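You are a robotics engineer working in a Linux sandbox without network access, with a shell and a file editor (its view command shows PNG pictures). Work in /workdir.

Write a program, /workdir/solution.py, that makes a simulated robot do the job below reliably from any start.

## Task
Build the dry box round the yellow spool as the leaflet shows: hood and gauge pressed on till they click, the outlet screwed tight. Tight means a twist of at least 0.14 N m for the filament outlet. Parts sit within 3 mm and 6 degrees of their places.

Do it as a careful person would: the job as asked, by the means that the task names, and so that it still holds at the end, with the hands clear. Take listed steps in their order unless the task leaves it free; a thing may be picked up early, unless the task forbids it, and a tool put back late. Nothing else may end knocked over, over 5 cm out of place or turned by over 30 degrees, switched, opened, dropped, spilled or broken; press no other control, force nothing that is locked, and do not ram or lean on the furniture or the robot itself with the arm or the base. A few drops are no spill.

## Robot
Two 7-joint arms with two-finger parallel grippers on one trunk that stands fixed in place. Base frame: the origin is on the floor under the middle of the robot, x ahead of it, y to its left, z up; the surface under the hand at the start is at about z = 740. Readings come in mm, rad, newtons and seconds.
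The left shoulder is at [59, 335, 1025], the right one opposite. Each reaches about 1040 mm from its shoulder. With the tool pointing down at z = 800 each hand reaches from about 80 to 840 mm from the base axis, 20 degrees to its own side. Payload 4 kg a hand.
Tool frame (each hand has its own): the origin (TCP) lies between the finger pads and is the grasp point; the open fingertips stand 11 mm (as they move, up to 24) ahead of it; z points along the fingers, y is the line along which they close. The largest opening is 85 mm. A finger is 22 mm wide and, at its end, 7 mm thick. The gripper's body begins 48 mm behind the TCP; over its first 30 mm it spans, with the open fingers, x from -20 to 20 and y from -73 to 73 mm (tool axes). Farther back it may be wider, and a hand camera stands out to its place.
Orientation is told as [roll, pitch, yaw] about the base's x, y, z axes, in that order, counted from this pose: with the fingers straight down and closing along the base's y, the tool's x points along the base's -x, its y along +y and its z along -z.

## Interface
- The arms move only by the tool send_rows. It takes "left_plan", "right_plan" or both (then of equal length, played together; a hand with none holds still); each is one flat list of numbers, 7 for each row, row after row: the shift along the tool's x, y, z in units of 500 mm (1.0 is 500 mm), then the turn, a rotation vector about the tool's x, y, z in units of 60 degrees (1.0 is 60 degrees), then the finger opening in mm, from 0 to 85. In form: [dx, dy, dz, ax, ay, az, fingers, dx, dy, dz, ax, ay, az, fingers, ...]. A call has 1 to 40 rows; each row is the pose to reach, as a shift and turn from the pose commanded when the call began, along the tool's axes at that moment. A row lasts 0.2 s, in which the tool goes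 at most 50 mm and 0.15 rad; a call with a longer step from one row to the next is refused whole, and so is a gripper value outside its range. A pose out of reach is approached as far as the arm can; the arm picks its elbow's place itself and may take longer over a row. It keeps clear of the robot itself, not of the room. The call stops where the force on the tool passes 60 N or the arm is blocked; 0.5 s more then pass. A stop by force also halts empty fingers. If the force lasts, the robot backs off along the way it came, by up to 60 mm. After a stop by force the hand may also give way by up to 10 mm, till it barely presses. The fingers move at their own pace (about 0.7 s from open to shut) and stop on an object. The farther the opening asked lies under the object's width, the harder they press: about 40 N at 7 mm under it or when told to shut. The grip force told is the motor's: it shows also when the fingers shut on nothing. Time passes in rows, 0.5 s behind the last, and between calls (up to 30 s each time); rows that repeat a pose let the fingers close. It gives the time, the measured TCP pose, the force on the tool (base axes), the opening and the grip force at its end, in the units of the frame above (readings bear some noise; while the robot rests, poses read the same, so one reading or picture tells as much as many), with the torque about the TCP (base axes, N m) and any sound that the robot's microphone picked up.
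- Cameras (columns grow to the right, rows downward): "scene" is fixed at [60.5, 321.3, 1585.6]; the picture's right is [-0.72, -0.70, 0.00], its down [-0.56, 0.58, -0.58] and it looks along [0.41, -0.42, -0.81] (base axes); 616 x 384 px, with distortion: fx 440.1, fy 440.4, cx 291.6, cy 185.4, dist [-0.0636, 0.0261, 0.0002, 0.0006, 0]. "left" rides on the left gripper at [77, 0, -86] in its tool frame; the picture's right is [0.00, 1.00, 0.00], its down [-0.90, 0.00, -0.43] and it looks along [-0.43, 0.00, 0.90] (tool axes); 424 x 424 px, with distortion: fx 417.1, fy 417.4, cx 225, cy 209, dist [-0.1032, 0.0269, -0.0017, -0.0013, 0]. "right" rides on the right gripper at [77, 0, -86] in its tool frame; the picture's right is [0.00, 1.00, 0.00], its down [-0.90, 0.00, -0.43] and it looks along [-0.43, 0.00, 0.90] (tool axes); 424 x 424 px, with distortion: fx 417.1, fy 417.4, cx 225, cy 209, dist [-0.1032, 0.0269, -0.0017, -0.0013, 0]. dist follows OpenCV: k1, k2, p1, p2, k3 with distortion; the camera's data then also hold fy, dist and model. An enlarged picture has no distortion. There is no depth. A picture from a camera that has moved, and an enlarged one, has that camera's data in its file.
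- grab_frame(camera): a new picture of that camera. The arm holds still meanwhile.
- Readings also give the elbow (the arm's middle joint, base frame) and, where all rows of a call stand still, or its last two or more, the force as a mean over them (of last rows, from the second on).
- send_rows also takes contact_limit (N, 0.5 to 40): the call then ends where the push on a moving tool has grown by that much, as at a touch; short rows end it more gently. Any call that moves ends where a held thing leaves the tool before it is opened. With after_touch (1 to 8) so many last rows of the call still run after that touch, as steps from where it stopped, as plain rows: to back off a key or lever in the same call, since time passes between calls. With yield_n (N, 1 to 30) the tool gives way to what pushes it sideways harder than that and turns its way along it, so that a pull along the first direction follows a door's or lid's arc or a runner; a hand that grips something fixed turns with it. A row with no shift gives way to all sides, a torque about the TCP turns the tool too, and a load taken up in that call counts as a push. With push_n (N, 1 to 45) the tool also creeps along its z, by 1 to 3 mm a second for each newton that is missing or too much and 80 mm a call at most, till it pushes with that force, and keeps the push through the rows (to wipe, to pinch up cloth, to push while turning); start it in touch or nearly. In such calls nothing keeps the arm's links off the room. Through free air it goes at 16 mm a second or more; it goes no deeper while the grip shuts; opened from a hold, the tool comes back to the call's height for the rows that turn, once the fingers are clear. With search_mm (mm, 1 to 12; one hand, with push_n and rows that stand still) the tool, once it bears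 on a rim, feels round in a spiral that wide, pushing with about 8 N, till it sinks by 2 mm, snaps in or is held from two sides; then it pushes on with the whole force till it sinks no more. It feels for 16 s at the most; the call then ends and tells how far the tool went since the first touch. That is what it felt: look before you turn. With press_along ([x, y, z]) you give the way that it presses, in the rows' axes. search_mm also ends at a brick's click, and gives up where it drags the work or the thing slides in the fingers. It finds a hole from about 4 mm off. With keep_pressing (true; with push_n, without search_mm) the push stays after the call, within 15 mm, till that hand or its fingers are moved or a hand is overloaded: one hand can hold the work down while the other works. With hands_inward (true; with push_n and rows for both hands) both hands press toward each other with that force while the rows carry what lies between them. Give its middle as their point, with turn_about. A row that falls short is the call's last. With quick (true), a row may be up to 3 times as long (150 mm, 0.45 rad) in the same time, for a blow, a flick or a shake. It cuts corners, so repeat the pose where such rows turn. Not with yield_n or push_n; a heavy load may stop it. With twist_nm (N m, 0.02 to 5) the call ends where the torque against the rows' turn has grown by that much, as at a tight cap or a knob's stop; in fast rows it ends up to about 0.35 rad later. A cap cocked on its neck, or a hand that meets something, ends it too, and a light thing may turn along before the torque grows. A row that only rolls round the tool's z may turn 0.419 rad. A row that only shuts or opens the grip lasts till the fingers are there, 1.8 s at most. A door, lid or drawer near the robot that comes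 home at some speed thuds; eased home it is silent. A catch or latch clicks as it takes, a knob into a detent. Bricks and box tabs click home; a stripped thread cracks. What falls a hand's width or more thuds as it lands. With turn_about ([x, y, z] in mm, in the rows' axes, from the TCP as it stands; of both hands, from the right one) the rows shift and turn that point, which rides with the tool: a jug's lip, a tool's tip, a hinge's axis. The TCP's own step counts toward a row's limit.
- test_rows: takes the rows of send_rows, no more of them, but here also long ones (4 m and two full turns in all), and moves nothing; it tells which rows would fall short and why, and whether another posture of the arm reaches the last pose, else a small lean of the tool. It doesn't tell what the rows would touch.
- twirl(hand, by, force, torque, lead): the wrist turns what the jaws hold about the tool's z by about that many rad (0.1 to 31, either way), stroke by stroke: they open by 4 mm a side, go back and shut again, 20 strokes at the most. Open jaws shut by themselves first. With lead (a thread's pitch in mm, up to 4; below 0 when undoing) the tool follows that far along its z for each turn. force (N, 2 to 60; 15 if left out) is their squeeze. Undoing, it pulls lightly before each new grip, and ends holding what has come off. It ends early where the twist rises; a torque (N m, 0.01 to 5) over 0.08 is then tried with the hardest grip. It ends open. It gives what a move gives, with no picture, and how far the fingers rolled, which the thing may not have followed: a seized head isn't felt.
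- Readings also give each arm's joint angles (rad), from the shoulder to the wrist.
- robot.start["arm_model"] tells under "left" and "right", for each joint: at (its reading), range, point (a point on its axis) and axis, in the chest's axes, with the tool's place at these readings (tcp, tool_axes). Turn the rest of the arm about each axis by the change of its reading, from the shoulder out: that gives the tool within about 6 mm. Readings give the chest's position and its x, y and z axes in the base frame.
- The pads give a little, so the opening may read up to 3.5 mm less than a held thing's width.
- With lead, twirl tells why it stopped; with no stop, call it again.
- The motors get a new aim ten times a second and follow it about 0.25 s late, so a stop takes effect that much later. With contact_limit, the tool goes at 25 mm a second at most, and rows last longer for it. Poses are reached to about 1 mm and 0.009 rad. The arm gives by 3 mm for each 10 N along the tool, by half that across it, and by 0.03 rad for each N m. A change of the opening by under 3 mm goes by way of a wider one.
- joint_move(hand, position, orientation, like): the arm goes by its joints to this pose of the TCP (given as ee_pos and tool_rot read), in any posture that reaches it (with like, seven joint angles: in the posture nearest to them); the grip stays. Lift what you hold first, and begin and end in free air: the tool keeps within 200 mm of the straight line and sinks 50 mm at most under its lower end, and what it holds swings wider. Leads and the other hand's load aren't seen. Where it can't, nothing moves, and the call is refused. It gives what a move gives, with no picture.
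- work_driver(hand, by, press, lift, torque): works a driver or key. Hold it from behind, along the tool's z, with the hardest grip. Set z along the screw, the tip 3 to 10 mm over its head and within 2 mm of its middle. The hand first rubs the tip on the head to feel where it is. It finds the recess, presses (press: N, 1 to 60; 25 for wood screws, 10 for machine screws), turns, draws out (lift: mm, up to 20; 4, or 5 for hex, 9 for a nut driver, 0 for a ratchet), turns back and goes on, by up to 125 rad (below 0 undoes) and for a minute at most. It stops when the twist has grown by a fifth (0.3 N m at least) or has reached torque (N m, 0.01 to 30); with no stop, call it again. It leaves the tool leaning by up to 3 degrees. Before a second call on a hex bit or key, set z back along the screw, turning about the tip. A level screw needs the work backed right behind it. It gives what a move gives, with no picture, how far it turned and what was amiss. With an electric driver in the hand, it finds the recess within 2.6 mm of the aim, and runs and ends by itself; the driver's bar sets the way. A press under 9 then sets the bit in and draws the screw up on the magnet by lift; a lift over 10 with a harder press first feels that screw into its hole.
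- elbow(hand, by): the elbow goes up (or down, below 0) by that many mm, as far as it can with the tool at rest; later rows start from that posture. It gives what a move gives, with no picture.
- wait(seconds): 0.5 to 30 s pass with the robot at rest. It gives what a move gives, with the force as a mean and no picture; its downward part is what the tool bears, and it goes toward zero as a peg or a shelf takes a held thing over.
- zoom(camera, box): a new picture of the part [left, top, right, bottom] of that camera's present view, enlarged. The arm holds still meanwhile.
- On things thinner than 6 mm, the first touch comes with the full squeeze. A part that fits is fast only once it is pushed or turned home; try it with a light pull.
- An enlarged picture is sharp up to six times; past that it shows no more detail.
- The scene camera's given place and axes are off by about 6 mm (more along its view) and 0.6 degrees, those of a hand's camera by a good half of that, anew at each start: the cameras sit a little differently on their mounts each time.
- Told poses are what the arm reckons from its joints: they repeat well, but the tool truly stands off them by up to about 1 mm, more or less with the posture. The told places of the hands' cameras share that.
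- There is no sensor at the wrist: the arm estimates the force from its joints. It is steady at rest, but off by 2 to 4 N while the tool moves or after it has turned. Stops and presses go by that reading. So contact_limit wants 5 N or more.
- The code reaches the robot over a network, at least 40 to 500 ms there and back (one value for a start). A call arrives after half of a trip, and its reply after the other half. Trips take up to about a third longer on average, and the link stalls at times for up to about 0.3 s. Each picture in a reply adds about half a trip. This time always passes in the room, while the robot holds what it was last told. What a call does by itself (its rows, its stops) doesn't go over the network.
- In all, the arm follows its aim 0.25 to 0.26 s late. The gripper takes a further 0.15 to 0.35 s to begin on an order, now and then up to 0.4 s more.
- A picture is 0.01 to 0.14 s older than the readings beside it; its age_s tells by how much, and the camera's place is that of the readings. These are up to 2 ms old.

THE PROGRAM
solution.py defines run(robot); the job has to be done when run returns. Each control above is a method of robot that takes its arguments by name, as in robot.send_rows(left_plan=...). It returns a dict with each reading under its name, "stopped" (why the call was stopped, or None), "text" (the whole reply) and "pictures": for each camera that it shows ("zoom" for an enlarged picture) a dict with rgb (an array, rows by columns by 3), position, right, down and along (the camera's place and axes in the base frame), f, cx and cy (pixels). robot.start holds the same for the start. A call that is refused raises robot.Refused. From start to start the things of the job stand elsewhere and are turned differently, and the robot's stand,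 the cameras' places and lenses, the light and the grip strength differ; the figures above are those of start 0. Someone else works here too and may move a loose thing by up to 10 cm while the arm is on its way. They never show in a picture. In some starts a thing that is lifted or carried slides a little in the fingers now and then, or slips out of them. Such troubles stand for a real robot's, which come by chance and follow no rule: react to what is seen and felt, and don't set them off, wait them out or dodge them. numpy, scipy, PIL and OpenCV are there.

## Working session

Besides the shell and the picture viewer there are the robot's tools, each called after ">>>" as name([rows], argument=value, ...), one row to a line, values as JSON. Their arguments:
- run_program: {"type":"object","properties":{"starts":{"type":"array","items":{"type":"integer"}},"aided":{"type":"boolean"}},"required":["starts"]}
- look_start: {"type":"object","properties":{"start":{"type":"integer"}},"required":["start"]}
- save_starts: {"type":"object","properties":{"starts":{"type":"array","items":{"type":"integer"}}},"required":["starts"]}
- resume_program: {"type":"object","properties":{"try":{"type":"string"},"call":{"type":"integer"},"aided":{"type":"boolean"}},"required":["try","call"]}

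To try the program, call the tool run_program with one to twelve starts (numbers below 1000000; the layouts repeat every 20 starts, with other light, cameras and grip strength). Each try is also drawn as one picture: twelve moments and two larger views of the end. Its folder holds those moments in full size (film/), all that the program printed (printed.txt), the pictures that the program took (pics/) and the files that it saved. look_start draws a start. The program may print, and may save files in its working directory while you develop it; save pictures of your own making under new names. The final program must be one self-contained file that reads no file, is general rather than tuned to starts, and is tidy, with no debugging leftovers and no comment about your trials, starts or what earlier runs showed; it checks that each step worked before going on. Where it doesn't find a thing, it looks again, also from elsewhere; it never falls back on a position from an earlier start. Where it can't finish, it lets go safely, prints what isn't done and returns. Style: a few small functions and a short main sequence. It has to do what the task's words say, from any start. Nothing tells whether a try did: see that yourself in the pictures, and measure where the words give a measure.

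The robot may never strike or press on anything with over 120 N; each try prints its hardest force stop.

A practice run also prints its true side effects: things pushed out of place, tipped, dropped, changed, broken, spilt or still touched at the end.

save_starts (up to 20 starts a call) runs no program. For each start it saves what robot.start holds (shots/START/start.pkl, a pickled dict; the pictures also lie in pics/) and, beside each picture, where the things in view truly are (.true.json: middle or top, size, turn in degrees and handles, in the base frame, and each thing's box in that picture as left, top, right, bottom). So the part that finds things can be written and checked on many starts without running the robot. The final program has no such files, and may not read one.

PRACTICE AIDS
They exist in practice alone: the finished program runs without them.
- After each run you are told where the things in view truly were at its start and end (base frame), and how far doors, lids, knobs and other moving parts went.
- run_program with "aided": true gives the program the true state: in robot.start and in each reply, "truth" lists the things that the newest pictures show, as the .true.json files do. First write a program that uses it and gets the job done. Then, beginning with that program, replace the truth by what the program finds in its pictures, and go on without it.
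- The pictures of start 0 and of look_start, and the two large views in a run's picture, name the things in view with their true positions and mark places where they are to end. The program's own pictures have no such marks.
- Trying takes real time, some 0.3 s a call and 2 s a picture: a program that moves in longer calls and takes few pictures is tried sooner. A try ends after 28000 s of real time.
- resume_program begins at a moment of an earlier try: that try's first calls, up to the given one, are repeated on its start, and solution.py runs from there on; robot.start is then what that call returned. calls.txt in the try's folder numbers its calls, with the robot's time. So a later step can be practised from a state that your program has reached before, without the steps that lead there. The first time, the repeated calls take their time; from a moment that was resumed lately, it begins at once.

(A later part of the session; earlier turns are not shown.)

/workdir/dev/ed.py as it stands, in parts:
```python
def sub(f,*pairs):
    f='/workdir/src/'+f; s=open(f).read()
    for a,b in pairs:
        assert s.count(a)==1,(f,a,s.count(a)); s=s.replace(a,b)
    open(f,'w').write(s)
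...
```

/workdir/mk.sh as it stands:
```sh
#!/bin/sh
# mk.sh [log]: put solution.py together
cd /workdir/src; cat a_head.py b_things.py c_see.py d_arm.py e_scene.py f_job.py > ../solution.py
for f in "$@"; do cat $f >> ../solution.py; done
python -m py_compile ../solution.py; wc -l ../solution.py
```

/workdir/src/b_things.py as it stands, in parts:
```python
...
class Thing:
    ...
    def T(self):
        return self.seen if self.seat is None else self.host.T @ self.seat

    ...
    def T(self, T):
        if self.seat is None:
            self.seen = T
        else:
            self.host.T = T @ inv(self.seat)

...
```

```bash
cd /workdir; cat src/f_job.py
```

```text
# ---------------------------------------------------------------- choosing holds, seats and ways

@dataclass
class Hold:
    """A way to take a part."""
    cost: float
    arm: Arm
    hand: np.ndarray    # the hand's pose
    grip: np.ndarray    # the part's pose in the hand
    width: float        # between the pads
    final: bool         # whether the part can be fitted from this hold, or only set aside


class Planner:
    def __init__(self, scene, arms):
        self.scene, self.arms = scene, arms

    def cost(self, arm, hand, opening, ignore):
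        """How awkward it is for this arm to come down to this pose."""
        stretch, twist, tilt, crowded = arm.stretch(hand), arm.twist(hand), tilt_of(hand), 0
        if not arm.reaches(hand):
            return 2000
        for margin, penalty in ((30, 15), (18, 40), (10, 100), (2, 1000)):
            if self.scene.floor(arm, [hand], opening, margin, ignore)[0] < hand[2, 3]:
                break
            crowded += penalty
        cramped = max(0, 280 - stretch, 230 - (hand @ pose(z=arm.WRIST))[0, 3])
        return (crowded + 0.6 * max(0, stretch - 630) + 3 * cramped + 100 * tilt + 2 * abs(twist - arm.twist(arm.T))
                + 200 * max(0, 0.5 + tilt / 2 - min(twist, 2 * PI - twist))
                + 150 * sum(gap(hand, T) < 70 and angle(hand, T) < 0.5 for T in arm.balked))

    def best_seat(self, arm, part, grip):
        """The cost and the pose, in the host's frame, of the handiest free seat."""
        built, options = self.scene.built(), []
        for seat in part.seats:
            if all(gap(seat, p.seat) > 1 for p in built if p.name == part.name):
                hand = part.host.T @ seat @ inv(grip)
                strokes = (0, -PI / 4, -PI / 2) if part.name == 'outlet' else (0,)
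                cost = max(self.cost(arm, hand @ pose(yaw=a), part.kind.release, [part, *built]) for a in strokes)
                options.append((cost + self.later_cost(part, part.host.T @ seat), seat))
        return min(options, key=first)

    def later_cost(self, part, T):
        """How far the arms would have to stretch for what goes onto this part, with it at T."""
        return sum(min(max(0, a.stretch(raised(T @ p.seats[0], 40)) - 640, a.stretch(raised(p.T, 40)) - 680) for a in self.arms)
                   for p in self.scene.parts if p.host is part and p.T is not None)

    def free_place(self, arm, part, grip, width):
        """The cost and the pose of a place where the part would stand clear of the rest, and upright if it can."""
        if part.name == 'spool':
            places = [raised(self.scene.chock.T, part.kind.rest) @ turn for turn in part.kind.turns]
        else:
            spots = grid(np.arange(350, 600, 30), np.arange(-240, 250, 30), TABLE).reshape(-1, 3)
            crowded = sum(penalty * (t.top(spots, margin + 0.25 * (t.kind.size[2] + part.kind.size[0] - 44)) > 0)
                          for t in self.scene.known() if t is not part for margin, penalty in ((35, 2000), (55, 300), (80, 60)))
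            spot = spots[np.argmin(crowded + norm(spots - part.T[:3, 3], axis=1))]
            tip = 1.05 if LOOKS[part.name].face else PI / 2  # from there a flat part falls upright by itself
            lies = turns(12, pitches=(0, -tip, tip) if tilt_of(part.T) > 1 else (0,))
            places = [pose(*spot) @ raised(L, -LOOKS[part.name].lowest(L) * (tilt_of(L) > 1)) for L in lies]
        ignore = [part, self.scene.chock] if part.name == 'spool' else [part]
        return min(((self.cost(arm, T @ inv(grip), width + 12, ignore) + 300 * (tilt_of(T) > 1), T) for T in places), key=first)

    def holds(self, part, arms, final):
        """The plain holds of a part, or the slanted and crosswise ones that get it out of a tight or fallen place."""
        kind, tilt = part.kind, tilt_of(part.T)
        ways = [(pose(*kind.grasp, side), kind.width) for side in ((0, PI) if part.name == 'hood' else (0,))]
        if not final and kind.size[2] < 40:
            sides = [(0, kind.width), (PI / 2, kind.size[0])][:1 + (part.name == 'roller')]
            ways = [(pose(0, 0, 13 if tilt < 2.3 else kind.size[2] - 13, yaw, s * (tilt - lean)) @ pose(z=tip_length(width) - 3.5), width)
                    for (yaw, width), lean, s in product(sides, (0, 0.3, 0.6, 0.8, 0.96, 1.12), (-1, 1))]
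        for arm, (local, width) in product(arms, ways):
            grip, hands = inv(local), [H for H in (part.T @ turn @ local for turn in kind.turns) if tilt_of(H) < 1.15]
            costs = [self.cost(arm, H, width + 17, [part]) for H in hands]
            if min(costs, default=1000) < 1000:
                placing = (self.best_seat(arm, part, grip)[0] + 25 * abs(yaw_of(local)) if final else
                           self.free_place(arm, part, grip, width)[0] * 0.8 + 90)
                yield Hold(placing + min(costs), arm, hands[np.argmin(costs)], grip, width, final)

    def hold(self, part, arms):
        """The handiest hold, if there is any."""
        holds = list(self.holds(part, arms, True))
        if all(h.cost > 200 for h in holds):
            holds += self.holds(part, arms, False)
        return min((h for h in holds if h.cost < 1000), key=lambda h: h.cost, default=None)

    def route(self, arm, goal):
        """The way to the goal. A load goes low and round other things; an empty hand goes over them."""
        aside, options = np.cross((goal - arm.aim)[:3, 3], [0, 0, 1]), []
        low, high = sorted((arm.aim[2, 3], goal[2, 3]))
        for bow in (0, -0.1, 0.1, -0.2, 0.2, -0.35, 0.35) if arm.load else (0,):
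            way = arm.sweep(goal, bow * aside)
            z = self.scene.floor(arm, way, arm.opening, 22 if arm.load else 70) + 14
            z = np.max([z, np.r_[z[1:], z[-1]], np.r_[z[0], z[:-1]]], axis=0)
            z = np.minimum(np.maximum.accumulate(z), np.maximum.accumulate(z[::-1])[::-1])
            way[:, 2, 3] = np.maximum(z, low if arm.load else high)
            astray = bow and any(arm.stretch(T) < 290 or T[0, 3] < 230 or T[1, 3] > 300 or not arm.reaches(T) for T in way[3:-3])
            options.append((np.mean(way[:, 2, 3] - low + 50) * (1 + 2.7 * bow ** 2) + 1000 * astray, way))
        return min(options, key=first)[1]

    def host_views(self, arm, part, hover):
        """From where the camera sees the host past the part in the hand, the handiest first."""
        offsets = {'spool': [(0, -75, 30), (0, 75, 30)], 'hood': [(-45, 0, 0), (-55, -40, 0), (-55, 40, 0)]}
        views = [hover @ pose(*offset) for offset in offsets.get(part.name, [(0, 0, 35), (-20, 50, 60), (-20, -50, 60)])]
        return sorted(views, key=lambda H: self.cost(arm, H, arm.width, self.scene.built()) // (20 if part.name == 'spool' else 500))


# ---------------------------------------------------------------- the job

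class Job:
    def __init__(self, robot):
        self.robot, self.scene = robot, Scene()
        self.arms = [Arm(robot, 'right'), Arm(robot, 'left')]
        self.planner = Planner(self.scene, self.arms)

    # ---- moving about and looking round

    def travel(self, arm, goal):
        for other in self.arms:
            if other is not arm and goal is not arm.parking:
                self.park(other)
        near = norm((goal - arm.aim)[:2, 3]) < 35 and angle(goal, arm.aim) < 0.28
        arm.go(*([] if near else self.planner.route(arm, goal)), goal)
        if gap(arm.T, arm.leaned(goal)) > 12:
            arm.balked.append(goal)
            raise Trouble(f'the {arm.name} hand fell short')

    def park(self, arm):
        if gap(arm.T, arm.parking) > 20:
            self.travel(arm, arm.parking)
        if arm.contorted():
            arm.swing_to(arm.parking)

    def get_ready(self):
        """Find out how each camera sits and what the table looks like to it, then where everything stands."""
        scene, views = self.scene, []
        for arm in self.arms:
            arm.go(raised(arm.aim, max(0, 1100 - arm.T[2, 3])))
            arm.swing_to(arm.parking)
        for arm in self.arms:
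            fingers = arm.finger_pictures()
            for vantage in arm.vantages[:2]:
                self.travel(arm, vantage)
                whole = arm.picture()
                if vantage is arm.vantages[0]:
                    arm.take_wood(whole)
                views.append(arm.view_of(whole))
                fingers += arm.finger_pictures()
            arm.mount = find_mount([View(p, np.eye(4), CAMERA, arm.wood) for p in fingers])
        scene.leaflet.T = find_leaflet(views)[1]
        self.survey([scene.base, *scene.parts], [scene.stand])
        spool = scene.named('spool')
        scene.chock.T = raised(spool.T, TABLE - spool.T[2, 3])

    def survey(self, needed, optional=()):
        """Look for these things from one vantage after another, till each has been seen well."""
        scores = dict.fromkeys([*needed, *optional], FAIR)
        arms = sorted(self.arms, key=lambda a: -gap(a.T, a.parking))
        for k, arm in [(k, a) for group in ((1, 0), (2, 3, 4)) for a in arms for k in group]:
            wanted = [t for t in (scores if k < 2 else needed) if scores[t] < (GOOD if k < 2 else FAIR + 0.05)]
            if not wanted:
                return
            self.travel(arm, arm.vantages[k])
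            view = arm.look()
            for thing in wanted:
                score, T = self.scene.find(arm, view, thing)
                if score > scores[thing]:
                    scores[thing], thing.T = score, T
        for thing in needed:
            if scores[thing] == FAIR:
                raise Failure(f'the {thing.name} is nowhere to be seen')

    # ---- taking a part and putting it down

    def approach(self, part):
        """Close in on the part, looking from high up and from near, until it is right under a hand."""
        arms, looks = self.arms, 0
        for _ in range(12):
            hold = self.planner.hold(part, arms)
            if not hold:
                self.survey([part])
                raise Trouble('no hand can take it')
            if looks == 2:
                return hold
            arm, before, (x, y, z) = hold.arm, part.T, hold.hand[:3, 3]
            if arm.contorted() and not looks:
                self.park(arm)
            high = pose(x, y, max(z + 130, 1000), yaw_of(hold.hand)) @ pose(x=-30)
            self.travel(arm, hold.hand @ pose(z=65) if looks else high)
            found = self.scene.spot(arm, part)
            if not found and not looks:
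                self.survey([part])
            arms, looks = ([arm], looks + 1) if found and gap(part.T, before) < 15 else (self.arms, 0)
        raise Trouble('it could not be closed in on')

    def pick(self, part):
        hold = self.approach(part)
        arm, hand = hold.arm, hold.hand
        if angle(hand, arm.aim) > 0.14:
            self.travel(arm, hand @ pose(z=65))
        arm.go(hand @ pose(z=50), hand @ pose(z=24), step=8, opening=hold.width + 17)
        if arm.go(hand, step=6, contact_limit=10) and gap(arm.T, hand) > 2.5:
            arm.balked.append(hand)
            raise Trouble('the fingers met something on the way to it')
        arm.fingers(0)
        if abs(arm.width - hold.width) > 3.5:
            raise Trouble('the fingers missed it')
        arm.load, arm.grip = part, hold.grip
        arm.go(raised(arm.aim, 16), step=8)
        self.scene.check_grip(arm)
        if (hold.grip - arm.grip)[2, 3] > 4:
            self.put_down(arm, part.T)
            raise Trouble('it slid in the fingers')
        return hold

    def lower(self, arm, part, target, entry):
        """Creep down until the part clicks or bears. Tells whether it is home, by its click or else by its height."""
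        kind, hand = part.kind, target @ inv(arm.grip)
        arm.go(raised(hand, entry + 3), step=12)
        arm.go(raised(hand, entry))
        rest, before = arm.lift_force, len(arm.heard)
        while 'snap' not in arm.heard[before:]:
            arm.follow([raised(arm.aim, -kind.creep * k) for k in (0.5, 1, 1, 1)], pressing=True)
            proud, lag = arm.T[2, 3] - hand[2, 3], arm.T[2, 3] - arm.aim[2, 3]
            push = max(5.0, kind.click * (proud < 2.5))
            if arm.lift_force - rest > push or lag > 1.3 * push or proud < -8:
                break
        return 'snap' in arm.heard[before:] if kind.click else -4 < proud < kind.play

    def let_go(self, arm, opening):
        arm.follow([raised(arm.aim, (arm.T - arm.aim)[2, 3] * k) for k in (0.4, 0.8)], pressing=True)
        arm.fingers(opening, pressing=True)
        arm.load.T, arm.load, arm.grip = arm.T @ arm.grip, None, np.eye(4)

    def withdraw(self, arm):
        arm.go(arm.aim @ pose(z=45), step=15)
        arm.go(raised(arm.aim, 35), opening=85)

    def put_down(self, arm, place):
        part = arm.load
        self.lower(arm, part, place, 3)
        self.let_go(arm, arm.width + 12)
        part.T = place if tilt_of(place) > 1.2 else pose(*place[:2, 3], place[2, 3] if tilt_of(place) < 1 else TABLE, yaw_of(place))
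        self.withdraw(arm)

    def set_aside(self, arm):
        """Stand the part in the hand on a free spot, to be taken afresh."""
        place = self.planner.free_place(arm, arm.load, arm.grip, arm.width)[1]
        self.travel(arm, raised(place, 22) @ inv(arm.grip))
        self.scene.check_grip(arm)
        self.put_down(arm, place)

    def back_off(self):
        """After a mishap: put down what is still held, open the fingers and draw back."""
        for arm in self.arms:
            if arm.opening < 85:
                arm.aim = arm.T
                arm.fingers(arm.opening)
                if arm.load and arm.width > 8:
                    return self.set_aside(arm)
                if arm.load:
                    arm.load.T = pose(*arm.T[:2, 3], TABLE + arm.load.kind.rest, yaw_of(arm.T @ arm.grip))
                    arm.load, arm.grip = None, np.eye(4)
                arm.fingers(min(84, arm.width + 14))
                self.withdraw(arm)

    # ---- fitting a part

    def line_up(self, arm, part):
        """Carry the part to its host and measure both. Returns the seat in the host's frame."""
        host, misses = part.host, 0
        for _ in range(6):
            seat, before = self.planner.best_seat(arm, part, arm.grip)[1], host.T
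            views = self.planner.host_views(arm, part, raised(host.T @ seat, part.kind.over) @ inv(arm.grip))
            self.travel(arm, views[misses % len(views)])
            self.scene.check_grip(arm)
            if tilt_of(arm.grip) > 0.2:
                raise Trouble('it has turned in the fingers')
            if self.scene.track(arm, host):
                if gap(host.T, before) < 6:
                    return seat
            elif not self.scene.spot(arm, host) or gap(host.T, before) < 6:
                misses += 1
                if misses == 3:
                    break
        self.set_aside(arm)
        self.survey([host])
        raise Trouble(f'the {host.name} was not where it had been')

    def insert(self, arm, part):
        """Set the part into its seat. Returns that seat."""
        kind = part.kind
        for nudge in (0, 0, 1, -1):
            seat = self.line_up(arm, part)
            arm.grip = pose(x=nudge) @ arm.grip
            target = part.host.T @ seat
            hover = raised(target, kind.over) @ inv(arm.grip)
            arm.go(raised(hover, max(0, (arm.aim - hover)[2, 3])), hover)
            touched = kind.over > 60 and arm.go(raised(hover, 45 - kind.over), step=10, contact_limit=8)
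            if not touched:
                if not nudge:
                    self.scene.check_grip(arm)
                if self.lower(arm, part, target, kind.entry):
                    return seat
            arm.go(hover, step=12)
        raise Trouble('it does not go into its place')

    def press_hood(self):
        """Push the hood home again by its handle, after its catch has let go."""
        hood = self.scene.named('hood')
        ways = product(self.arms, [pose(4, 0, 199.5 + tip_length(0)) @ turn for turn in turns(4)])
        arm, local = min(ways, key=lambda way: self.planner.cost(way[0], hood.T @ way[1], 0, self.scene.built()))
        self.travel(arm, raised(hood.T @ local, 60))
        self.scene.track(arm, hood)
        arm.fingers(0)
        if not self.lower(arm, hood, hood.T @ local, 10) and gap(arm.T, hood.T @ local) > 2:
            raise Trouble('the hood does not go home again')
        self.withdraw(arm)

    def screw_tight(self, arm, outlet):
        """Turn the outlet in short strokes, which keep the fingers off the hood's handle, until the twist stops them."""
        for _ in range(22):
            start = outlet.T @ pose(z=34.5, yaw=-0.05)
            if gap(arm.aim, start) > 20:
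                self.travel(arm, raised(start, 50))
                self.scene.track(arm, outlet.host)
                arm.go(raised(outlet.T @ pose(z=34.5, yaw=-0.05), 25), opening=38)
                continue
            arm.go(start, step=8, opening=38)
            reply = arm.read(self.robot.twirl(hand=arm.name, by=1.45, force=8.0, torque=0.18, lead=1.5))
            arm.aim = arm.T
            if 'twist' in reply['text'] and reply['fingers rolled'] < 0.3:
                return self.withdraw(arm)
        raise Trouble('it does not get tight')

    def fit(self, part):
        for _ in range(4):
            hold = self.pick(part)
            if hold.final:
                break
            self.set_aside(hold.arm)
        else:
            raise Trouble('it still stands awkwardly')
        arm = hold.arm
        seat = self.insert(arm, part)
        if part.name == 'outlet':  # its thread is started while it is still held
            arm.follow([raised(arm.aim @ pose(yaw=-a), -a / 4) for a in np.linspace(0, PI / 2, 13)], pressing=True)
        self.let_go(arm, part.kind.release)
        if part.name == 'outlet':
            part.seat = seat
            return self.screw_tight(arm, part)
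        self.withdraw(arm)
        if not part.kind.click and not self.scene.sits_well(arm, part, seat):
            self.travel(arm, arm.aim @ pose(25, 30, 30))
            if not self.scene.sits_well(arm, part, seat):
                raise Trouble('it is not seen in its place')
        part.seat = seat

    def build(self, part):
        for _ in range(7):
            try:
                self.back_off()
                return self.fit(part)
            except (Trouble, self.robot.Refused) as trouble:
                print(f'Trouble with the {part.name}: {trouble}')
                part.seat = None
        raise Failure(f'the {part.name} could not be fitted')

    def clear_hands(self):
        for _ in range(3):
            try:
                self.back_off()
                for arm in self.arms:
                    self.park(arm)
                return
            except (Trouble, self.robot.Refused) as trouble:
                print(f'Trouble in clearing the hands: {trouble}')


def run(robot):
    job = Job(robot)
    try:
        job.get_ready()
        for part in job.scene.parts:
            job.build(part)
        if any('pop' in arm.heard for arm in job.arms):
            job.press_hood()
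        print('The dry box is built.')
    except (Failure, Trouble, robot.Refused) as trouble:
        print(f'Not done: {trouble}. Still to fit:', ', '.join(p.name for p in job.scene.parts if p.seat is None))
    job.clear_hands()
```

```bash
cd /workdir; cat src/z_log.py; cat dev/ed.py; cat dev/u0.py; cat dev/y13.py
```

```text
# ================================================================ development log
import pickle, time, traceback
NAMES = {'base': 'dry box base', 'pod': 'desiccant pod', 'roller': 'spool roller', 'spool': 'small filament spool', 'hood': 'dry box hood',
         'gauge': 'humidity gauge', 'outlet': 'filament outlet', 'leaflet': 'dry box leaflet', 'chock': 'spool chock', 'stand': 'outlet stand'}
HALF = {'base': 20, 'pod': 9, 'roller': 13, 'spool': 70, 'hood': 100, 'gauge': 9.5, 'outlet': 14, 'leaflet': 133, 'stand': 7, 'chock': 13}
DATA, LOG, JL, SPY = [], [], [], []
np.set_printoptions(suppress=True, linewidth=200, precision=1)
def log(*a): LOG.append(f'{SPY[0].n:4d} {SPY[0].now:6.1f} ' + ' '.join(str(x) for x in a))
def err(name, T, frame=np.eye(4)):
    if T is None: return 'none'
    c = apply(T, np.array([0, 0, HALF[name]])); ts = [t for t in SPY[0].truth if t['name'] == NAMES[name]]
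    s = f'{np.round(c).astype(int)} yaw {np.degrees(yaw_of(T)):.0f} tilt {np.degrees(tilt_of(T)):.0f}'
    if not ts: return s
    t = min(ts, key=lambda t: norm(t['centre'] - c)); dy = np.degrees(wrap(2 * (yaw_of(T) - np.radians(t['yaw'] + 90 * (name == 'roller')))) / 2)
    return s + f" ERR {(c - t['centre']) @ frame[:3, :3]} {'' if name in ('pod', 'gauge', 'outlet', 'stand') else round(dy, 1)} truetilt {t['tilt']}"
def traced(cls, name, show):
    f = getattr(cls, name) if cls else globals()[name]
    def g(*a, **k):
        out = f(*a, **k); show(a, out); return out
    setattr(cls, name, g) if cls else globals().__setitem__(name, g)
def keep(a, view):
    arm = a[0]; DATA.append(dict(n=SPY[0].n, hand=arm.name, T=arm.T, width=arm.width, load=arm.load and arm.load.name, grip=arm.grip, pic=a[1], truth=SPY[0].truth,
                                 mount=arm.mount, wood=arm.wood, things=[(t.name, t.T, t.seat) for t in SPY[0].job.scene.known()]))
LAST = {}
traced(Arm, 'view_of', keep)
traced(Job, '__init__', lambda a, o: setattr(SPY[0], 'job', a[0]))
traced(None, 'refine', lambda a, o: LAST.update(refine=o))
traced(None, 'settle', lambda a, o: LAST.update(settle=o))
traced(None, 'fit_in_hand', lambda a, o: LAST.update(hand=o))
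traced(None, 'find_mount', lambda a, o: log('mount', (inv(CAMERA) @ o)[:3, 3], Rotation.from_matrix((inv(CAMERA) @ o)[:3, :3]).as_rotvec() * 1000, 'share %.2f' % LAST['refine'][0]))
traced(None, 'find_leaflet', lambda a, o: log('leaflet %.2f' % o[0], err('leaflet', o[1] @ pose(y=96))))
traced(Scene, 'examine', lambda a, o: log('   examine', a[2].name, '%.2f' % o[0], err(a[2].name, o[1])))
traced(Scene, 'track', lambda a, o: log('   track', a[2].name, o, '%.2f' % LAST['refine'][0], err(a[2].name, LAST['refine'][1], a[1].T)))
traced(Scene, 'check_grip', lambda a, o: log('   grip %.2f' % LAST['hand'][0], a[1].grip[:3, 3], 'lean', np.degrees(lean_of(a[1].grip))[:2], 'w', a[1].width, err(a[1].load.name, a[1].T @ a[1].grip, a[1].T).partition('ERR')[2]))
traced(Scene, 'sits_well', lambda a, o: log('SITS', a[2].name, o, '%.2f' % LAST['settle'][0], (inv(a[2].host.T @ a[3]) @ LAST['settle'][1])[:3, 3], err(a[2].name, a[2].host.T @ a[3])))
traced(Job, 'survey', lambda a, o: log('SURVEY done'))
traced(Job, 'lower', lambda a, o: log('  LOWER', a[2].name, o, 'proud', round((a[1].T @ a[1].grip - a[3])[2, 3], 1), 'F', a[1].lift_force, 'lag', (a[1].T - a[1].aim)[:3, 3], 'stretch', round(a[1].stretch(a[1].T))))
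traced(Job, 'approach', lambda a, o: log('PICK', a[1].name, o.arm.name, np.round(o.hand[:3, 3]), 'twist', round(o.arm.twist(o.hand), 2), 'lean', round(tilt_of(o.hand), 2), 'cost', round(o.cost), o.final))
_print = print
def print(*a): log('PRINT', *a); _print(*a)
class Spy:
    def __init__(s, robot): s.r = robot; s.start = robot.start; s.Refused = robot.Refused; s.now = 0; s.n = 0; s.truth = []; SPY.append(s)
    def __getattr__(s, name):
        def f(**k):
            o = getattr(s.r, name)(**k); s.now = o.get('time', s.now); s.n += 1
            if name == 'zoom': s.truth = o.get('truth', [])
            odd = [l[:110] for l in o['text'].split('\n') if not l.startswith(('time', 'left_', 'right_', 'chest', 'stops so', 'strokes')) and 'joints allow' not in l]
            if name != 'zoom':
                h = 'left' if 'left' in str(k) else 'right'
                JL.append(f"{s.n} {name[:5]} {h[0]} {np.round(o[h + '_ee_pos']).astype(int)} {np.round(o[h + '_tool_rot'], 2).tolist()} q {np.round(o[h + '_joint angles'], 2).tolist()} w {o[h + '_gripper_width']} F {o[h + '_contact_force']}")
                if odd: log('      ', name, odd, o[h + '_ee_pos'])
            elif 'heard' in o['text']: log('      ', name, [l for l in odd if 'heard' in l])
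            return o
        return f
_run = run
def run(robot):
    t0 = time.time()
    try: _run(Spy(robot))
    except Exception: traceback.print_exc(); LOG.append(traceback.format_exc())
    finally:
        pickle.dump(DATA, open('data.pkl', 'wb')); open('log.txt', 'w').write('\n'.join(LOG) + '\n'); open('joints.txt', 'w').write('\n'.join(JL) + '\n'); _print('real', round(time.time() - t0), 'pics', len(DATA))
def sub(f,*pairs):
    f='/workdir/src/'+f; s=open(f).read()
    for a,b in pairs:
        assert s.count(a)==1,(f,a,s.count(a)); s=s.replace(a,b)
    open(f,'w').write(s)
def swap(f,start,end,new):
    f='/workdir/src/'+f; s=open(f).read(); assert s.count(start)==1,(start,s.count(start)); i=s.index(start); j=s.index(end,i+1) if end else len(s)
    open(f,'w').write(s[:i]+new+s[j:])
import sys,pickle,time,glob,os
sys.path.insert(0,'/workdir/dev')
from vis0 import save
for f in ('a_head','b_things','c_see','d_arm','e_scene','f_job'): exec(open(f'/workdir/src/{f}.py').read())
np.set_printoptions(precision=2,suppress=True,linewidth=200)
NAMES = {'base': 'dry box base', 'pod': 'desiccant pod', 'roller': 'spool roller', 'spool': 'small filament spool', 'hood': 'dry box hood',
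         'gauge': 'humidity gauge', 'outlet': 'filament outlet', 'leaflet': 'dry box leaflet', 'chock': 'spool chock', 'stand': 'outlet stand'}
HALF={'base':20,'pod':9,'roller':13,'spool':70,'hood':100,'gauge':9.5,'outlet':14,'leaflet':133,'stand':7,'chock':13}
def true_pose(name, t):
    T = pose(*t['centre'][:2], t['centre'][2] - HALF[name], np.radians(t['yaw'])+PI/2*(name=='roller'))
    if abs(T[2,3]-740)<1.1: T[2,3]=740
    return T
def load(run): return {d['n']:dict(d,run=run) for d in pickle.load(open(glob.glob(f'/workdir/runs/{run}/data.pkl')[0],'rb'))}
def arm_of(d):
    a=Arm.__new__(Arm); a.T,a.mount,a.wood,a.width,a.grip=d['T'],d['mount'],d['wood'],d['width'],d['grip']; a.load=d['load'] and Thing(d['load']); return a
def view(d,past=True): v=arm_of(d).view_of(d['pic'],past); v.raw=d['pic']['rgb']; return v
def scene_of(d):
    s=Scene(); pool=[s.base,*s.parts,s.leaflet,s.chock,s.stand]
    for n,T,seat in d['things']:
        t=next(t for t in pool if t.name==n); pool.remove(t); t.seen,t.seat=T,seat
    return s
def thing(s,n): return next(t for t in [s.base,*s.parts] if t.name==n)
def raw(v,text=''):
    im=np.ascontiguousarray(np.clip(255*(v.raw/255)**.8,0,255).astype(np.uint8)); cv2.putText(im,text,(2,14),0,.45,(255,0,255)); return im
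def drawm(v,T,marks,text=''):
    im=raw(v,text); r=max(1.7,.8*v.scale(apply(T,marks[0].points.mean(0))))
    for c,_,u,n in v.outlines(T,marks,r):
        fit,shade=v.map(c); a=sample(fit,u-r*n); b=np.clip((sample(shade,u-r*n,-9)-sample(shade,u+r*n,9))/.25,0,1); h=sample(v.hidden,u,1)
        for p,x,y,z in zip(u,a,b,h): cv2.circle(im,(int(np.clip(p[0],-999,999)),int(np.clip(p[1],-999,999))),1,(128,128,128) if z>.5 else (255,0,0) if x<.5 else (0,0,255) if y<.5 else (0,255,0),-1)
    return im
def drawe(v,T,marks,text='',reach=.6):
    im=raw(v,text); pl,n,off,c=v.edges(T,marks,max(2,reach*v.scale(apply(T,marks[0].points.mean(0)))))
    for q,cc in zip(v.project(pl)[::2],c[::2]): cv2.circle(im,(int(round(q[0])),int(round(q[1]))),0,(0,255,0) if cc>.03 else (255,0,0),-1)
    return im
if __name__=='__main__' and sys.argv[0].endswith('u0.py'):
    D=load(sys.argv[1]); size=int(os.environ.get('S',320)); save('/tmp/m.png',[cv2.resize(raw(view(D[int(n)]),n),(size,size),interpolation=cv2.INTER_AREA) for n in sys.argv[2:]],1280//size)
from y0 import *
def job_of(d,other=None):
    s=scene_of(d); arms=[]
    class R: start={f'{n}_{k}':v for n in('left','right') for k,v in dict(tool_rot=[0,0,0],ee_pos=[400,0,1100],contact_force=[0,0,0],gripper_width=85).items()}
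    for n in ('right','left'):
        R.start[f'{n}_joint angles']=[0]*7; R.start['text']=''; a=Arm(R,n); a.T=a.aim=a.parking; arms.append(a)
    return s,arms,Planner(s,arms)
def show(h,P,part):
    if not h: print('none'); return
    pl=P.free_place(h.arm,part,h.grip,h.width)
    print(round(h.cost),h.arm.name,h.final,'hand',h.hand[:3,3],'z',h.hand[:3,2],'tw %.1f'%h.arm.twist(h.hand),'| place',round(pl[0]),pl[1][:3,3],'tilt %.2f'%tilt_of(pl[1]),'hand z',(pl[1]@inv(h.grip))[:3,2])
if __name__=='__main__':
    d=load('036_start8')[420]; s,arms,P=job_of(d); o=thing(s,'outlet'); t0=time.time(); show(P.hold(o,arms),P,o); print(time.time()-t0)
    for name,tilt in (('outlet',PI/2),('gauge',PI),('gauge',PI/2)):
      o=thing(s,name); o.seat=None
      for xy in ((420,-180),(680,107),(480,30)):
        for yaw in (0,1.6,3.1,4.7):
            L=pose(yaw=yaw,roll=tilt); o.T=pose(*xy,TABLE-LOOKS[name].lowest(L))@L; print(name,xy,yaw,end=' '); show(P.hold(o,arms),P,o)
            if tilt==PI: break
      o.T=pose(300,-300,740)
    d=load('036_start15')[316]; s,arms,P=job_of(d); o=thing(s,'outlet'); show(P.hold(o,arms),P,o)
```

```bash
cd /workdir; ./mk.sh z_log.py; sed -n '1,400p' runs/036_start8/log.txt | tail -60 | cut -c1-150; sed -n '385,410p' runs/036_start8/calls.txt | cut -c1-140
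```

```text
1275 ../solution.py
 294  491.8    examine base 0.47 [587   1 760] yaw 106 tilt 0 ERR [-1.4  1.4 -0. ] -0.5 truetilt 0
 295  491.8    examine base 0.63 [134 124 760] yaw 89 tilt 0 ERR [-454.4  123.7    0. ] -18.0 truetilt 0
 296  491.8    examine base 0.46 [ 305 -380  760] yaw 90 tilt 0 ERR [-283.4 -380.     0. ] -16.9 truetilt 0
 298  500.2    grip 0.50 [  -3.    -0.9 -201.1] lean [-0.3  1.9] w 15.9  [-2.3  0.1  1.4] 0.2 truetilt 2
 299  500.2    track base False 0.01 [131 121 760] yaw 90 tilt 0 ERR [-113.5 -458.8    5.3] -17.0 truetilt 0
 300  500.2    examine base 0.13 [207  85 760] yaw 144 tilt 0 ERR [-381.4   84.6   -0. ] 36.9 truetilt 0
 304  512.9    grip 0.79 [  -2.9   -1.  -201.1] lean [-0.3  1.9] w 15.9  [-3.3 -0.8  1.2] 0.1 truetilt 2
 307  517.2   LOWER hood False proud 3.1 F 4.17 lag [-0.2 -0.6  2.5] stretch 488
 315  532.5    examine base 0.90 [587  -1 760] yaw 107 tilt 0 ERR [-0.9 -0.7  0. ] -0.4 truetilt 0
 315  532.5 SURVEY done
 315  532.5 PRINT Trouble with the hood: the base was not where it had been
 318  544.4    examine hood 0.88 [ 466 -242  840] yaw 30 tilt 0 ERR [-0.1  0.1 -0. ] -0.2 truetilt 0
 320  545.9    examine hood 0.89 [ 466 -242  840] yaw 30 tilt 0 ERR [-0.4 -0.4  0. ] -0.2 truetilt 0
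 320  545.9 PICK hood right [ 469. -240.  943.] twist 3.45 lean 0.0 cost 86 True
 325  552.9    grip 0.59 [   3.5   -0.3 -201.4] lean [-0.  0.] w 15.9  [-0.3 -0.6  1.4] -0.6 truetilt 0
 327  561.8    grip 0.59 [   3.4   -0.2 -201.3] lean [0.  0.1] w 15.9  [-0.4  0.3  1.7] -0.2 truetilt 5
 328  561.8    track base True 0.36 [588   0 760] yaw 107 tilt 0 ERR [-0.1  0.3 -0. ] -0.3 truetilt 0
 331  570.5    grip 0.53 [   3.1   -0.2 -201.4] lean [0.  0.1] w 15.9  [-0.6  0.5  1.2] -0.3 truetilt 0
 340  583.5        send_rows ['heard: snap'] [587.0, 3.6, 952.9]
 340  583.5   LOWER hood True proud 1.5 F 6.44 lag [-0.5 -0.2  5. ] stretch 667
 347  598.9    examine gauge 0.99 [ 611 -167  749] yaw 2 tilt 0 ERR [0.3 0.4 0.5]  truetilt 0
 349  601.0    examine gauge 0.32 [ 618 -225  757] yaw -147 tilt 54 ERR [-9.   2.5  7.7]  truetilt 0
 351  601.0    examine gauge 0.37 [ 630 -255  763] yaw 124 tilt 90 ERR [-2.6 -2.1 13.6]  truetilt 0
 353  604.8    examine gauge 0.00 none
 355  604.8    examine gauge 0.99 [ 633 -253  750] yaw -0 tilt 0 ERR [0.2 0.5 0.5]  truetilt 0
 357  608.8    examine gauge 0.99 [ 634 -253  749] yaw 0 tilt 0 ERR [0.8 0.4 0.5]  truetilt 0
 359  610.7    examine gauge 0.99 [ 634 -253  749] yaw -0 tilt 0 ERR [0.8 0.4 0.5]  truetilt 0
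 359  610.7 PICK gauge right [ 634. -253.  771.] twist 2.21 lean 0.0 cost 16 True
 364  618.4    grip 0.85 [  0.1  -0.  -31.8] lean [0.  0.1] w 44.8  [ 0.1 -0.6 -0.3]  truetilt 0
 366  624.3    grip 0.85 [  0.3  -0.  -32. ] lean [0.1 0.1] w 44.8  [ 1.  -0.2 -0.3]  truetilt 0
 367  624.3    track hood True 0.71 [588   0 850] yaw 107 tilt 0 ERR [ 0.2 -0.2 -0. ] -0.2 truetilt 0
 369  626.2    grip 0.84 [  0.3   0.  -32. ] lean [0.2 0.1] w 44.8  [ 1.  -0.  -0.1]  truetilt 0
 380  642.0        send_rows ['heard: snap'] [602.8, -47.8, 952.9]
 380  642.0   LOWER gauge True proud -0.6 F 2.76 lag [0.2 0.  0.8] stretch 657
 387  660.9    examine outlet 0.91 [716 139 754] yaw 2 tilt 0 ERR [-0.5 -1.1 -0. ]  truetilt 0
 389  662.9    examine outlet 0.93 [716 139 754] yaw 2 tilt 0 ERR [-0.6 -1.2 -0. ]  truetilt 0
 389  662.9 PICK outlet left [716. 139. 772.] twist 1.62 lean 0.0 cost 38 True
 394  670.1    grip 0.70 [  0.7   0.  -33.2] lean [-0.1  0. ] w 25.9  [-0.3  0.6 -1.1]  truetilt 1
 395  673.4        send_rows ['stopped in row 10 (left hand): the held thing left the tool; the commanded pose is now the measured one'] [691.3, 110.5
 395  673.4 PRINT Trouble with the outlet: stopped in row 10 (left hand): the held thing left the tool
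 401  681.5    examine outlet 0.74 [680 106 756] yaw -53 tilt 80 ERR [-0.3 -0.9  3.1]  truetilt 90
 405  693.6    examine outlet 0.80 [679 108 753] yaw -62 tilt 90 ERR [-1.2  0.6  0.1]  truetilt 90
 405  693.6 SURVEY done
 405  693.6 PRINT Trouble with the outlet: no hand can take it
 408  697.6    examine outlet 0.82 [679 108 752] yaw -61 tilt 89 ERR [-0.5  0.6 -1.1]  truetilt 90
 408  697.6 SURVEY done
 408  697.6 PRINT Trouble with the outlet: no hand can take it
 411  701.7    examine outlet 0.82 [679 107 753] yaw -62 tilt 90 ERR [-1.4  0.3  0.1]  truetilt 90
 411  701.7 SURVEY done
 411  701.7 PRINT Trouble with the outlet: no hand can take it
 414  705.7    examine outlet 0.82 [679 107 753] yaw -60 tilt 90 ERR [-1.4  0.5  0.1]  truetilt 90
 414  705.7 SURVEY done
 414  705.7 PRINT Trouble with the outlet: no hand can take it
 417  709.8    examine outlet 0.82 [679 107 753] yaw -62 tilt 90 ERR [-1.   0.2  0.1]  truetilt 90
 417  709.8 SURVEY done
 417  709.8 PRINT Trouble with the outlet: no hand can take it
 420  713.9    examine outlet 0.83 [680 107 752] yaw -61 tilt 90 ERR [-0.4  0.4 -0.8]  truetilt 90
 420  713.9 SURVEY done
 420  713.9 PRINT Trouble with the outlet: no hand can take it
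 420  713.9 PRINT Not done: the outlet could not be fitted. Still to fit: outlet
385 653.9 s send_rows
386 660.9 s send_rows
387 661.1 s zoom
388 662.9 s send_rows
389 663.0 s zoom
390 665.3 s send_rows
391 667.1 s send_rows
392 668.7 s send_rows
393 670.1 s send_rows
394 670.2 s zoom
395 673.4 s send_rows
396 674.5 s send_rows
397 675.9 s send_rows
398 677.3 s send_rows
399 678.3 s send_rows
400 681.5 s send_rows
401 681.6 s zoom
402 691.8 s send_rows
403 693.6 s send_rows
404 693.7 s zoom
405 694.9 s zoom
406 697.6 s send_rows
407 697.7 s zoom
408 698.9 s zoom
409 701.7 s send_rows
410 701.8 s zoom
```

```bash
cd /workdir; for d in runs/0[23]*; do if [ -f $d/log.txt ]; then awk -v d=$(basename $d) '/PICK/{p=$0; n=$1} /left the tool/ && !/PRINT/{split(p,a," "); s=$0; sub(/.*\] \[/,"[",s); print d, a[4], a[6] a[7], a[8], a[9], "picked@" n, "slip@" $1, $2, s}' $d/log.txt; fi; done; ls runs | wc -l; ls runs | sed 's/_.*//' | uniq -c | tail -14
```

```text
025_start0 [ -309.771.] twist 0.95 picked@PICK slip@193 send_rows       193 send_rows ['heard: thud', 'stopped in row 16 (left hand): the held thing left the tool; the commanded pose is now the measured one'] 301.8
025_start3 [439. 772.]twist 1.08 lean picked@PICK slip@226 send_rows       226 send_rows ['heard: thud', 'stopped in row 21 (left hand): the held thing left the tool; the commanded pose is now the measured one'] 331.9
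026_start8 [ -138.770.] twist 1.12 picked@PICK slip@44 send_rows       44 send_rows ['stopped in row 16 (left hand): the held thing left the tool; the commanded pose is now the measured one'] 70.8 [588.1, 1.2, 855.7]
026_start9 [406. 772.]twist 5.13 lean picked@PICK slip@71 send_rows       71 send_rows ['stopped in row 12 (right hand): the held thing left the tool; the commanded pose is now the measured one'] 113.4 [395.5, -9.0, 862.4]
034_start1 hood [550. -143. 942.] picked@180 slip@186 301.6 [524.5, -108.1, 1077.9]
035_start16 pod [276.-4. 770.] twist picked@50 slip@56 90.4 [356.9, 4.5, 825.6]
035_start16 pod [311.1. 770.] twist picked@70 slip@81 143.5 [419.5, 10.9, 792.0]
036_start16 pod [276.-3. 770.] twist picked@50 slip@56 87.9 [420.0, 9.8, 860.4]
036_start3 pod [470.90. 770.] twist picked@128 slip@136 227.3 [469.9, 90.0, 791.9]
036_start4 hood [542. -297. 942.] picked@165 slip@171 260.5 [567.3, -128.1, 1126.7]
036_start8 roller [497.262. 772.] twist picked@78 slip@84 141.7 [497.3, 261.3, 920.8]
036_start8 outlet [716.139. 772.] twist picked@389 slip@395 673.4 [691.3, 110.5, 883.9]
70
      2 024
      3 025
     12 026
      2 027
      1 028
      1 029
      1 030
      1 031
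      1 032
      4 033
      1 034
      8 035
     10 036
      1 037
```

```bash
cd /workdir/dev; python - <<'E'
from ed import *
sub('f_job.py',("""            spot = spots[np.argmin(crowded + norm(spots - part.T[:3, 3], axis=1))]
""","""            far = np.maximum(0, norm((spots - arm.shoulder)[:, :2], axis=1) - 600)
            spot = spots[np.argmin(crowded + 5 * far + norm(spots - part.T[:3, 3], axis=1))]
"""))
E
python y13.py 2>&1 | tail -30 | cut -c1-200; cd ..; ./mk.sh z_log.py
```

```text
370 left False hand [679.85 107.64 774.22] z [ 0. -0.  1.] tw 4.0 | place 300 [470.   180.   753.05] tilt 1.57 hand z [0. 0. 1.]
1.3888185024261475
outlet (420, -180) 0 234 right False hand [ 420.   -208.18  767.8 ] z [ 0.   -0.72  0.7 ] tw 4.4 | place 78 [ 410. -180.  740.] tilt 0.00 hand z [-0.35  0.6   0.72]
outlet (420, -180) 1.6 233 right False hand [ 444.94 -179.27  770.52] z [0.56 0.02 0.83] tw 2.8 | place 98 [ 410. -180.  740.] tilt 0.00 hand z [ 0.41 -0.71  0.56]
outlet (420, -180) 3.1 230 right False hand [ 421.04 -155.07  770.52] z [0.02 0.56 0.83] tw 4.2 | place 98 [ 410. -180.  740.] tilt 0.00 hand z [ 0.41 -0.71  0.56]
outlet (420, -180) 4.7 260 left False hand [ 395.05 -179.69  770.52] z [-0.56  0.01  0.83] tw 1.0 | place 100 [ 410. -150.  740.] tilt 0.00 hand z [0.   0.83 0.56]
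outlet (680, 107) 0 509 left False hand [680.    94.   774.22] z [0. 0. 1.] tw 1.9 | place 300 [470.   180.   753.05] tilt 1.57 hand z [-0.  0.  1.]
outlet (680, 107) 1.6 361 left False hand [692.99 107.38 774.22] z [-0.  0.  1.] tw 3.5 | place 300 [470.   180.   753.05] tilt 1.57 hand z [-0.  0.  1.]
outlet (680, 107) 3.1 235 left False hand [681.17 135.16 767.8 ] z [0.03 0.72 0.7 ] tw 1.8 | place 77 [470. 180. 740.] tilt 0.00 hand z [-0.6  -0.35  0.72]
outlet (680, 107) 4.7 416 left False hand [667.07 112.64 773.5 ] z [0.   0.26 0.97] tw 3.5 | place 300 [470.   180.   753.05] tilt 1.57 hand z [0. 0. 1.]
outlet (480, 30) 0 394 right False hand [480.    -0.34 765.19] z [ 0.   -0.82  0.57] tw 4.0 | place 63 [380.  90. 740.] tilt 0.00 hand z [-0.29  0.5   0.82]
outlet (480, 30) 1.6 none
outlet (480, 30) 3.1 none
outlet (480, 30) 4.7 294 right False hand [455.05  30.31 770.52] z [-0.56  0.01  0.83] tw 5.5 | place 99 [380.  90. 740.] tilt 0.00 hand z [ 0.41 -0.71  0.56]
gauge (420, -180) 0 none
gauge (680, 107) 0 none
gauge (480, 30) 0 none
gauge (420, -180) 0 234 right False hand [ 420.   -206.6   775.76] z [ 0.   -0.72  0.7 ] tw 4.4 | place 78 [ 410. -180.  740.] tilt 0.00 hand z [-0.35  0.6   0.72]
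gauge (420, -180) 1.6 233 right False hand [ 443.69 -179.31  778.2 ] z [0.56 0.02 0.83] tw 2.8 | place 98 [ 410. -180.  740.] tilt 0.00 hand z [ 0.41 -0.71  0.56]
gauge (420, -180) 3.1 230 right False hand [ 420.99 -156.32  778.2 ] z [0.02 0.56 0.83] tw 4.2 | place 98 [ 410. -180.  740.] tilt 0.00 hand z [ 0.41 -0.71  0.56]
gauge (420, -180) 4.7 256 left False hand [ 396.3  -179.71  778.2 ] z [-0.56  0.01  0.83] tw 1.0 | place 100 [ 410. -150.  740.] tilt 0.00 hand z [0.   0.83 0.56]
gauge (680, 107) 0 551 left False hand [680.    94.   781.51] z [0. 0. 1.] tw 1.9 | place 353 [470.   210.   756.13] tilt 1.05 hand z [0.43 0.25 0.87]
gauge (680, 107) 1.6 404 left False hand [692.99 107.38 781.51] z [-0.  0.  1.] tw 3.5 | place 353 [470.   210.   756.13] tilt 1.05 hand z [0.43 0.25 0.87]
gauge (680, 107) 3.1 235 left False hand [681.11 133.58 775.76] z [0.03 0.72 0.7 ] tw 1.8 | place 78 [470. 210. 740.] tilt 0.00 hand z [-0.35 -0.6   0.72]
gauge (680, 107) 4.7 429 left False hand [667.12 116.64 778.97] z [0.01 0.5  0.87] tw 3.5 | place 353 [470.   210.   756.13] tilt 1.05 hand z [-0.43 -0.25  0.87]
gauge (480, 30) 0 291 left False hand [475.95   6.3  777.66] z [-0.21 -0.56  0.8 ] tw 2.3 | place 98 [380.  90. 740.] tilt 0.00 hand z [0.41 0.71 0.56]
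gauge (480, 30) 1.6 none
gauge (480, 30) 3.1 481 left False hand [471.07  43.38 778.97] z [-0.5   0.02  0.87] tw 2.1 | place 352 [380.    90.   756.13] tilt 1.05 hand z [-0.43 -0.25  0.87]
gauge (480, 30) 4.7 238 left False hand [453.4   30.33 775.76] z [-0.72  0.01  0.7 ] tw 3.8 | place 78 [380.  90. 740.] tilt 0.00 hand z [-0.35 -0.6   0.72]
184 left True hand [573.85 -96.09 772.  ] z [-0.  0.  1.] tw 1.5 | place 0 [ 410. -150.  740.] tilt 0.00 hand z [0. 0. 1.]
1276 ../solution.py
```

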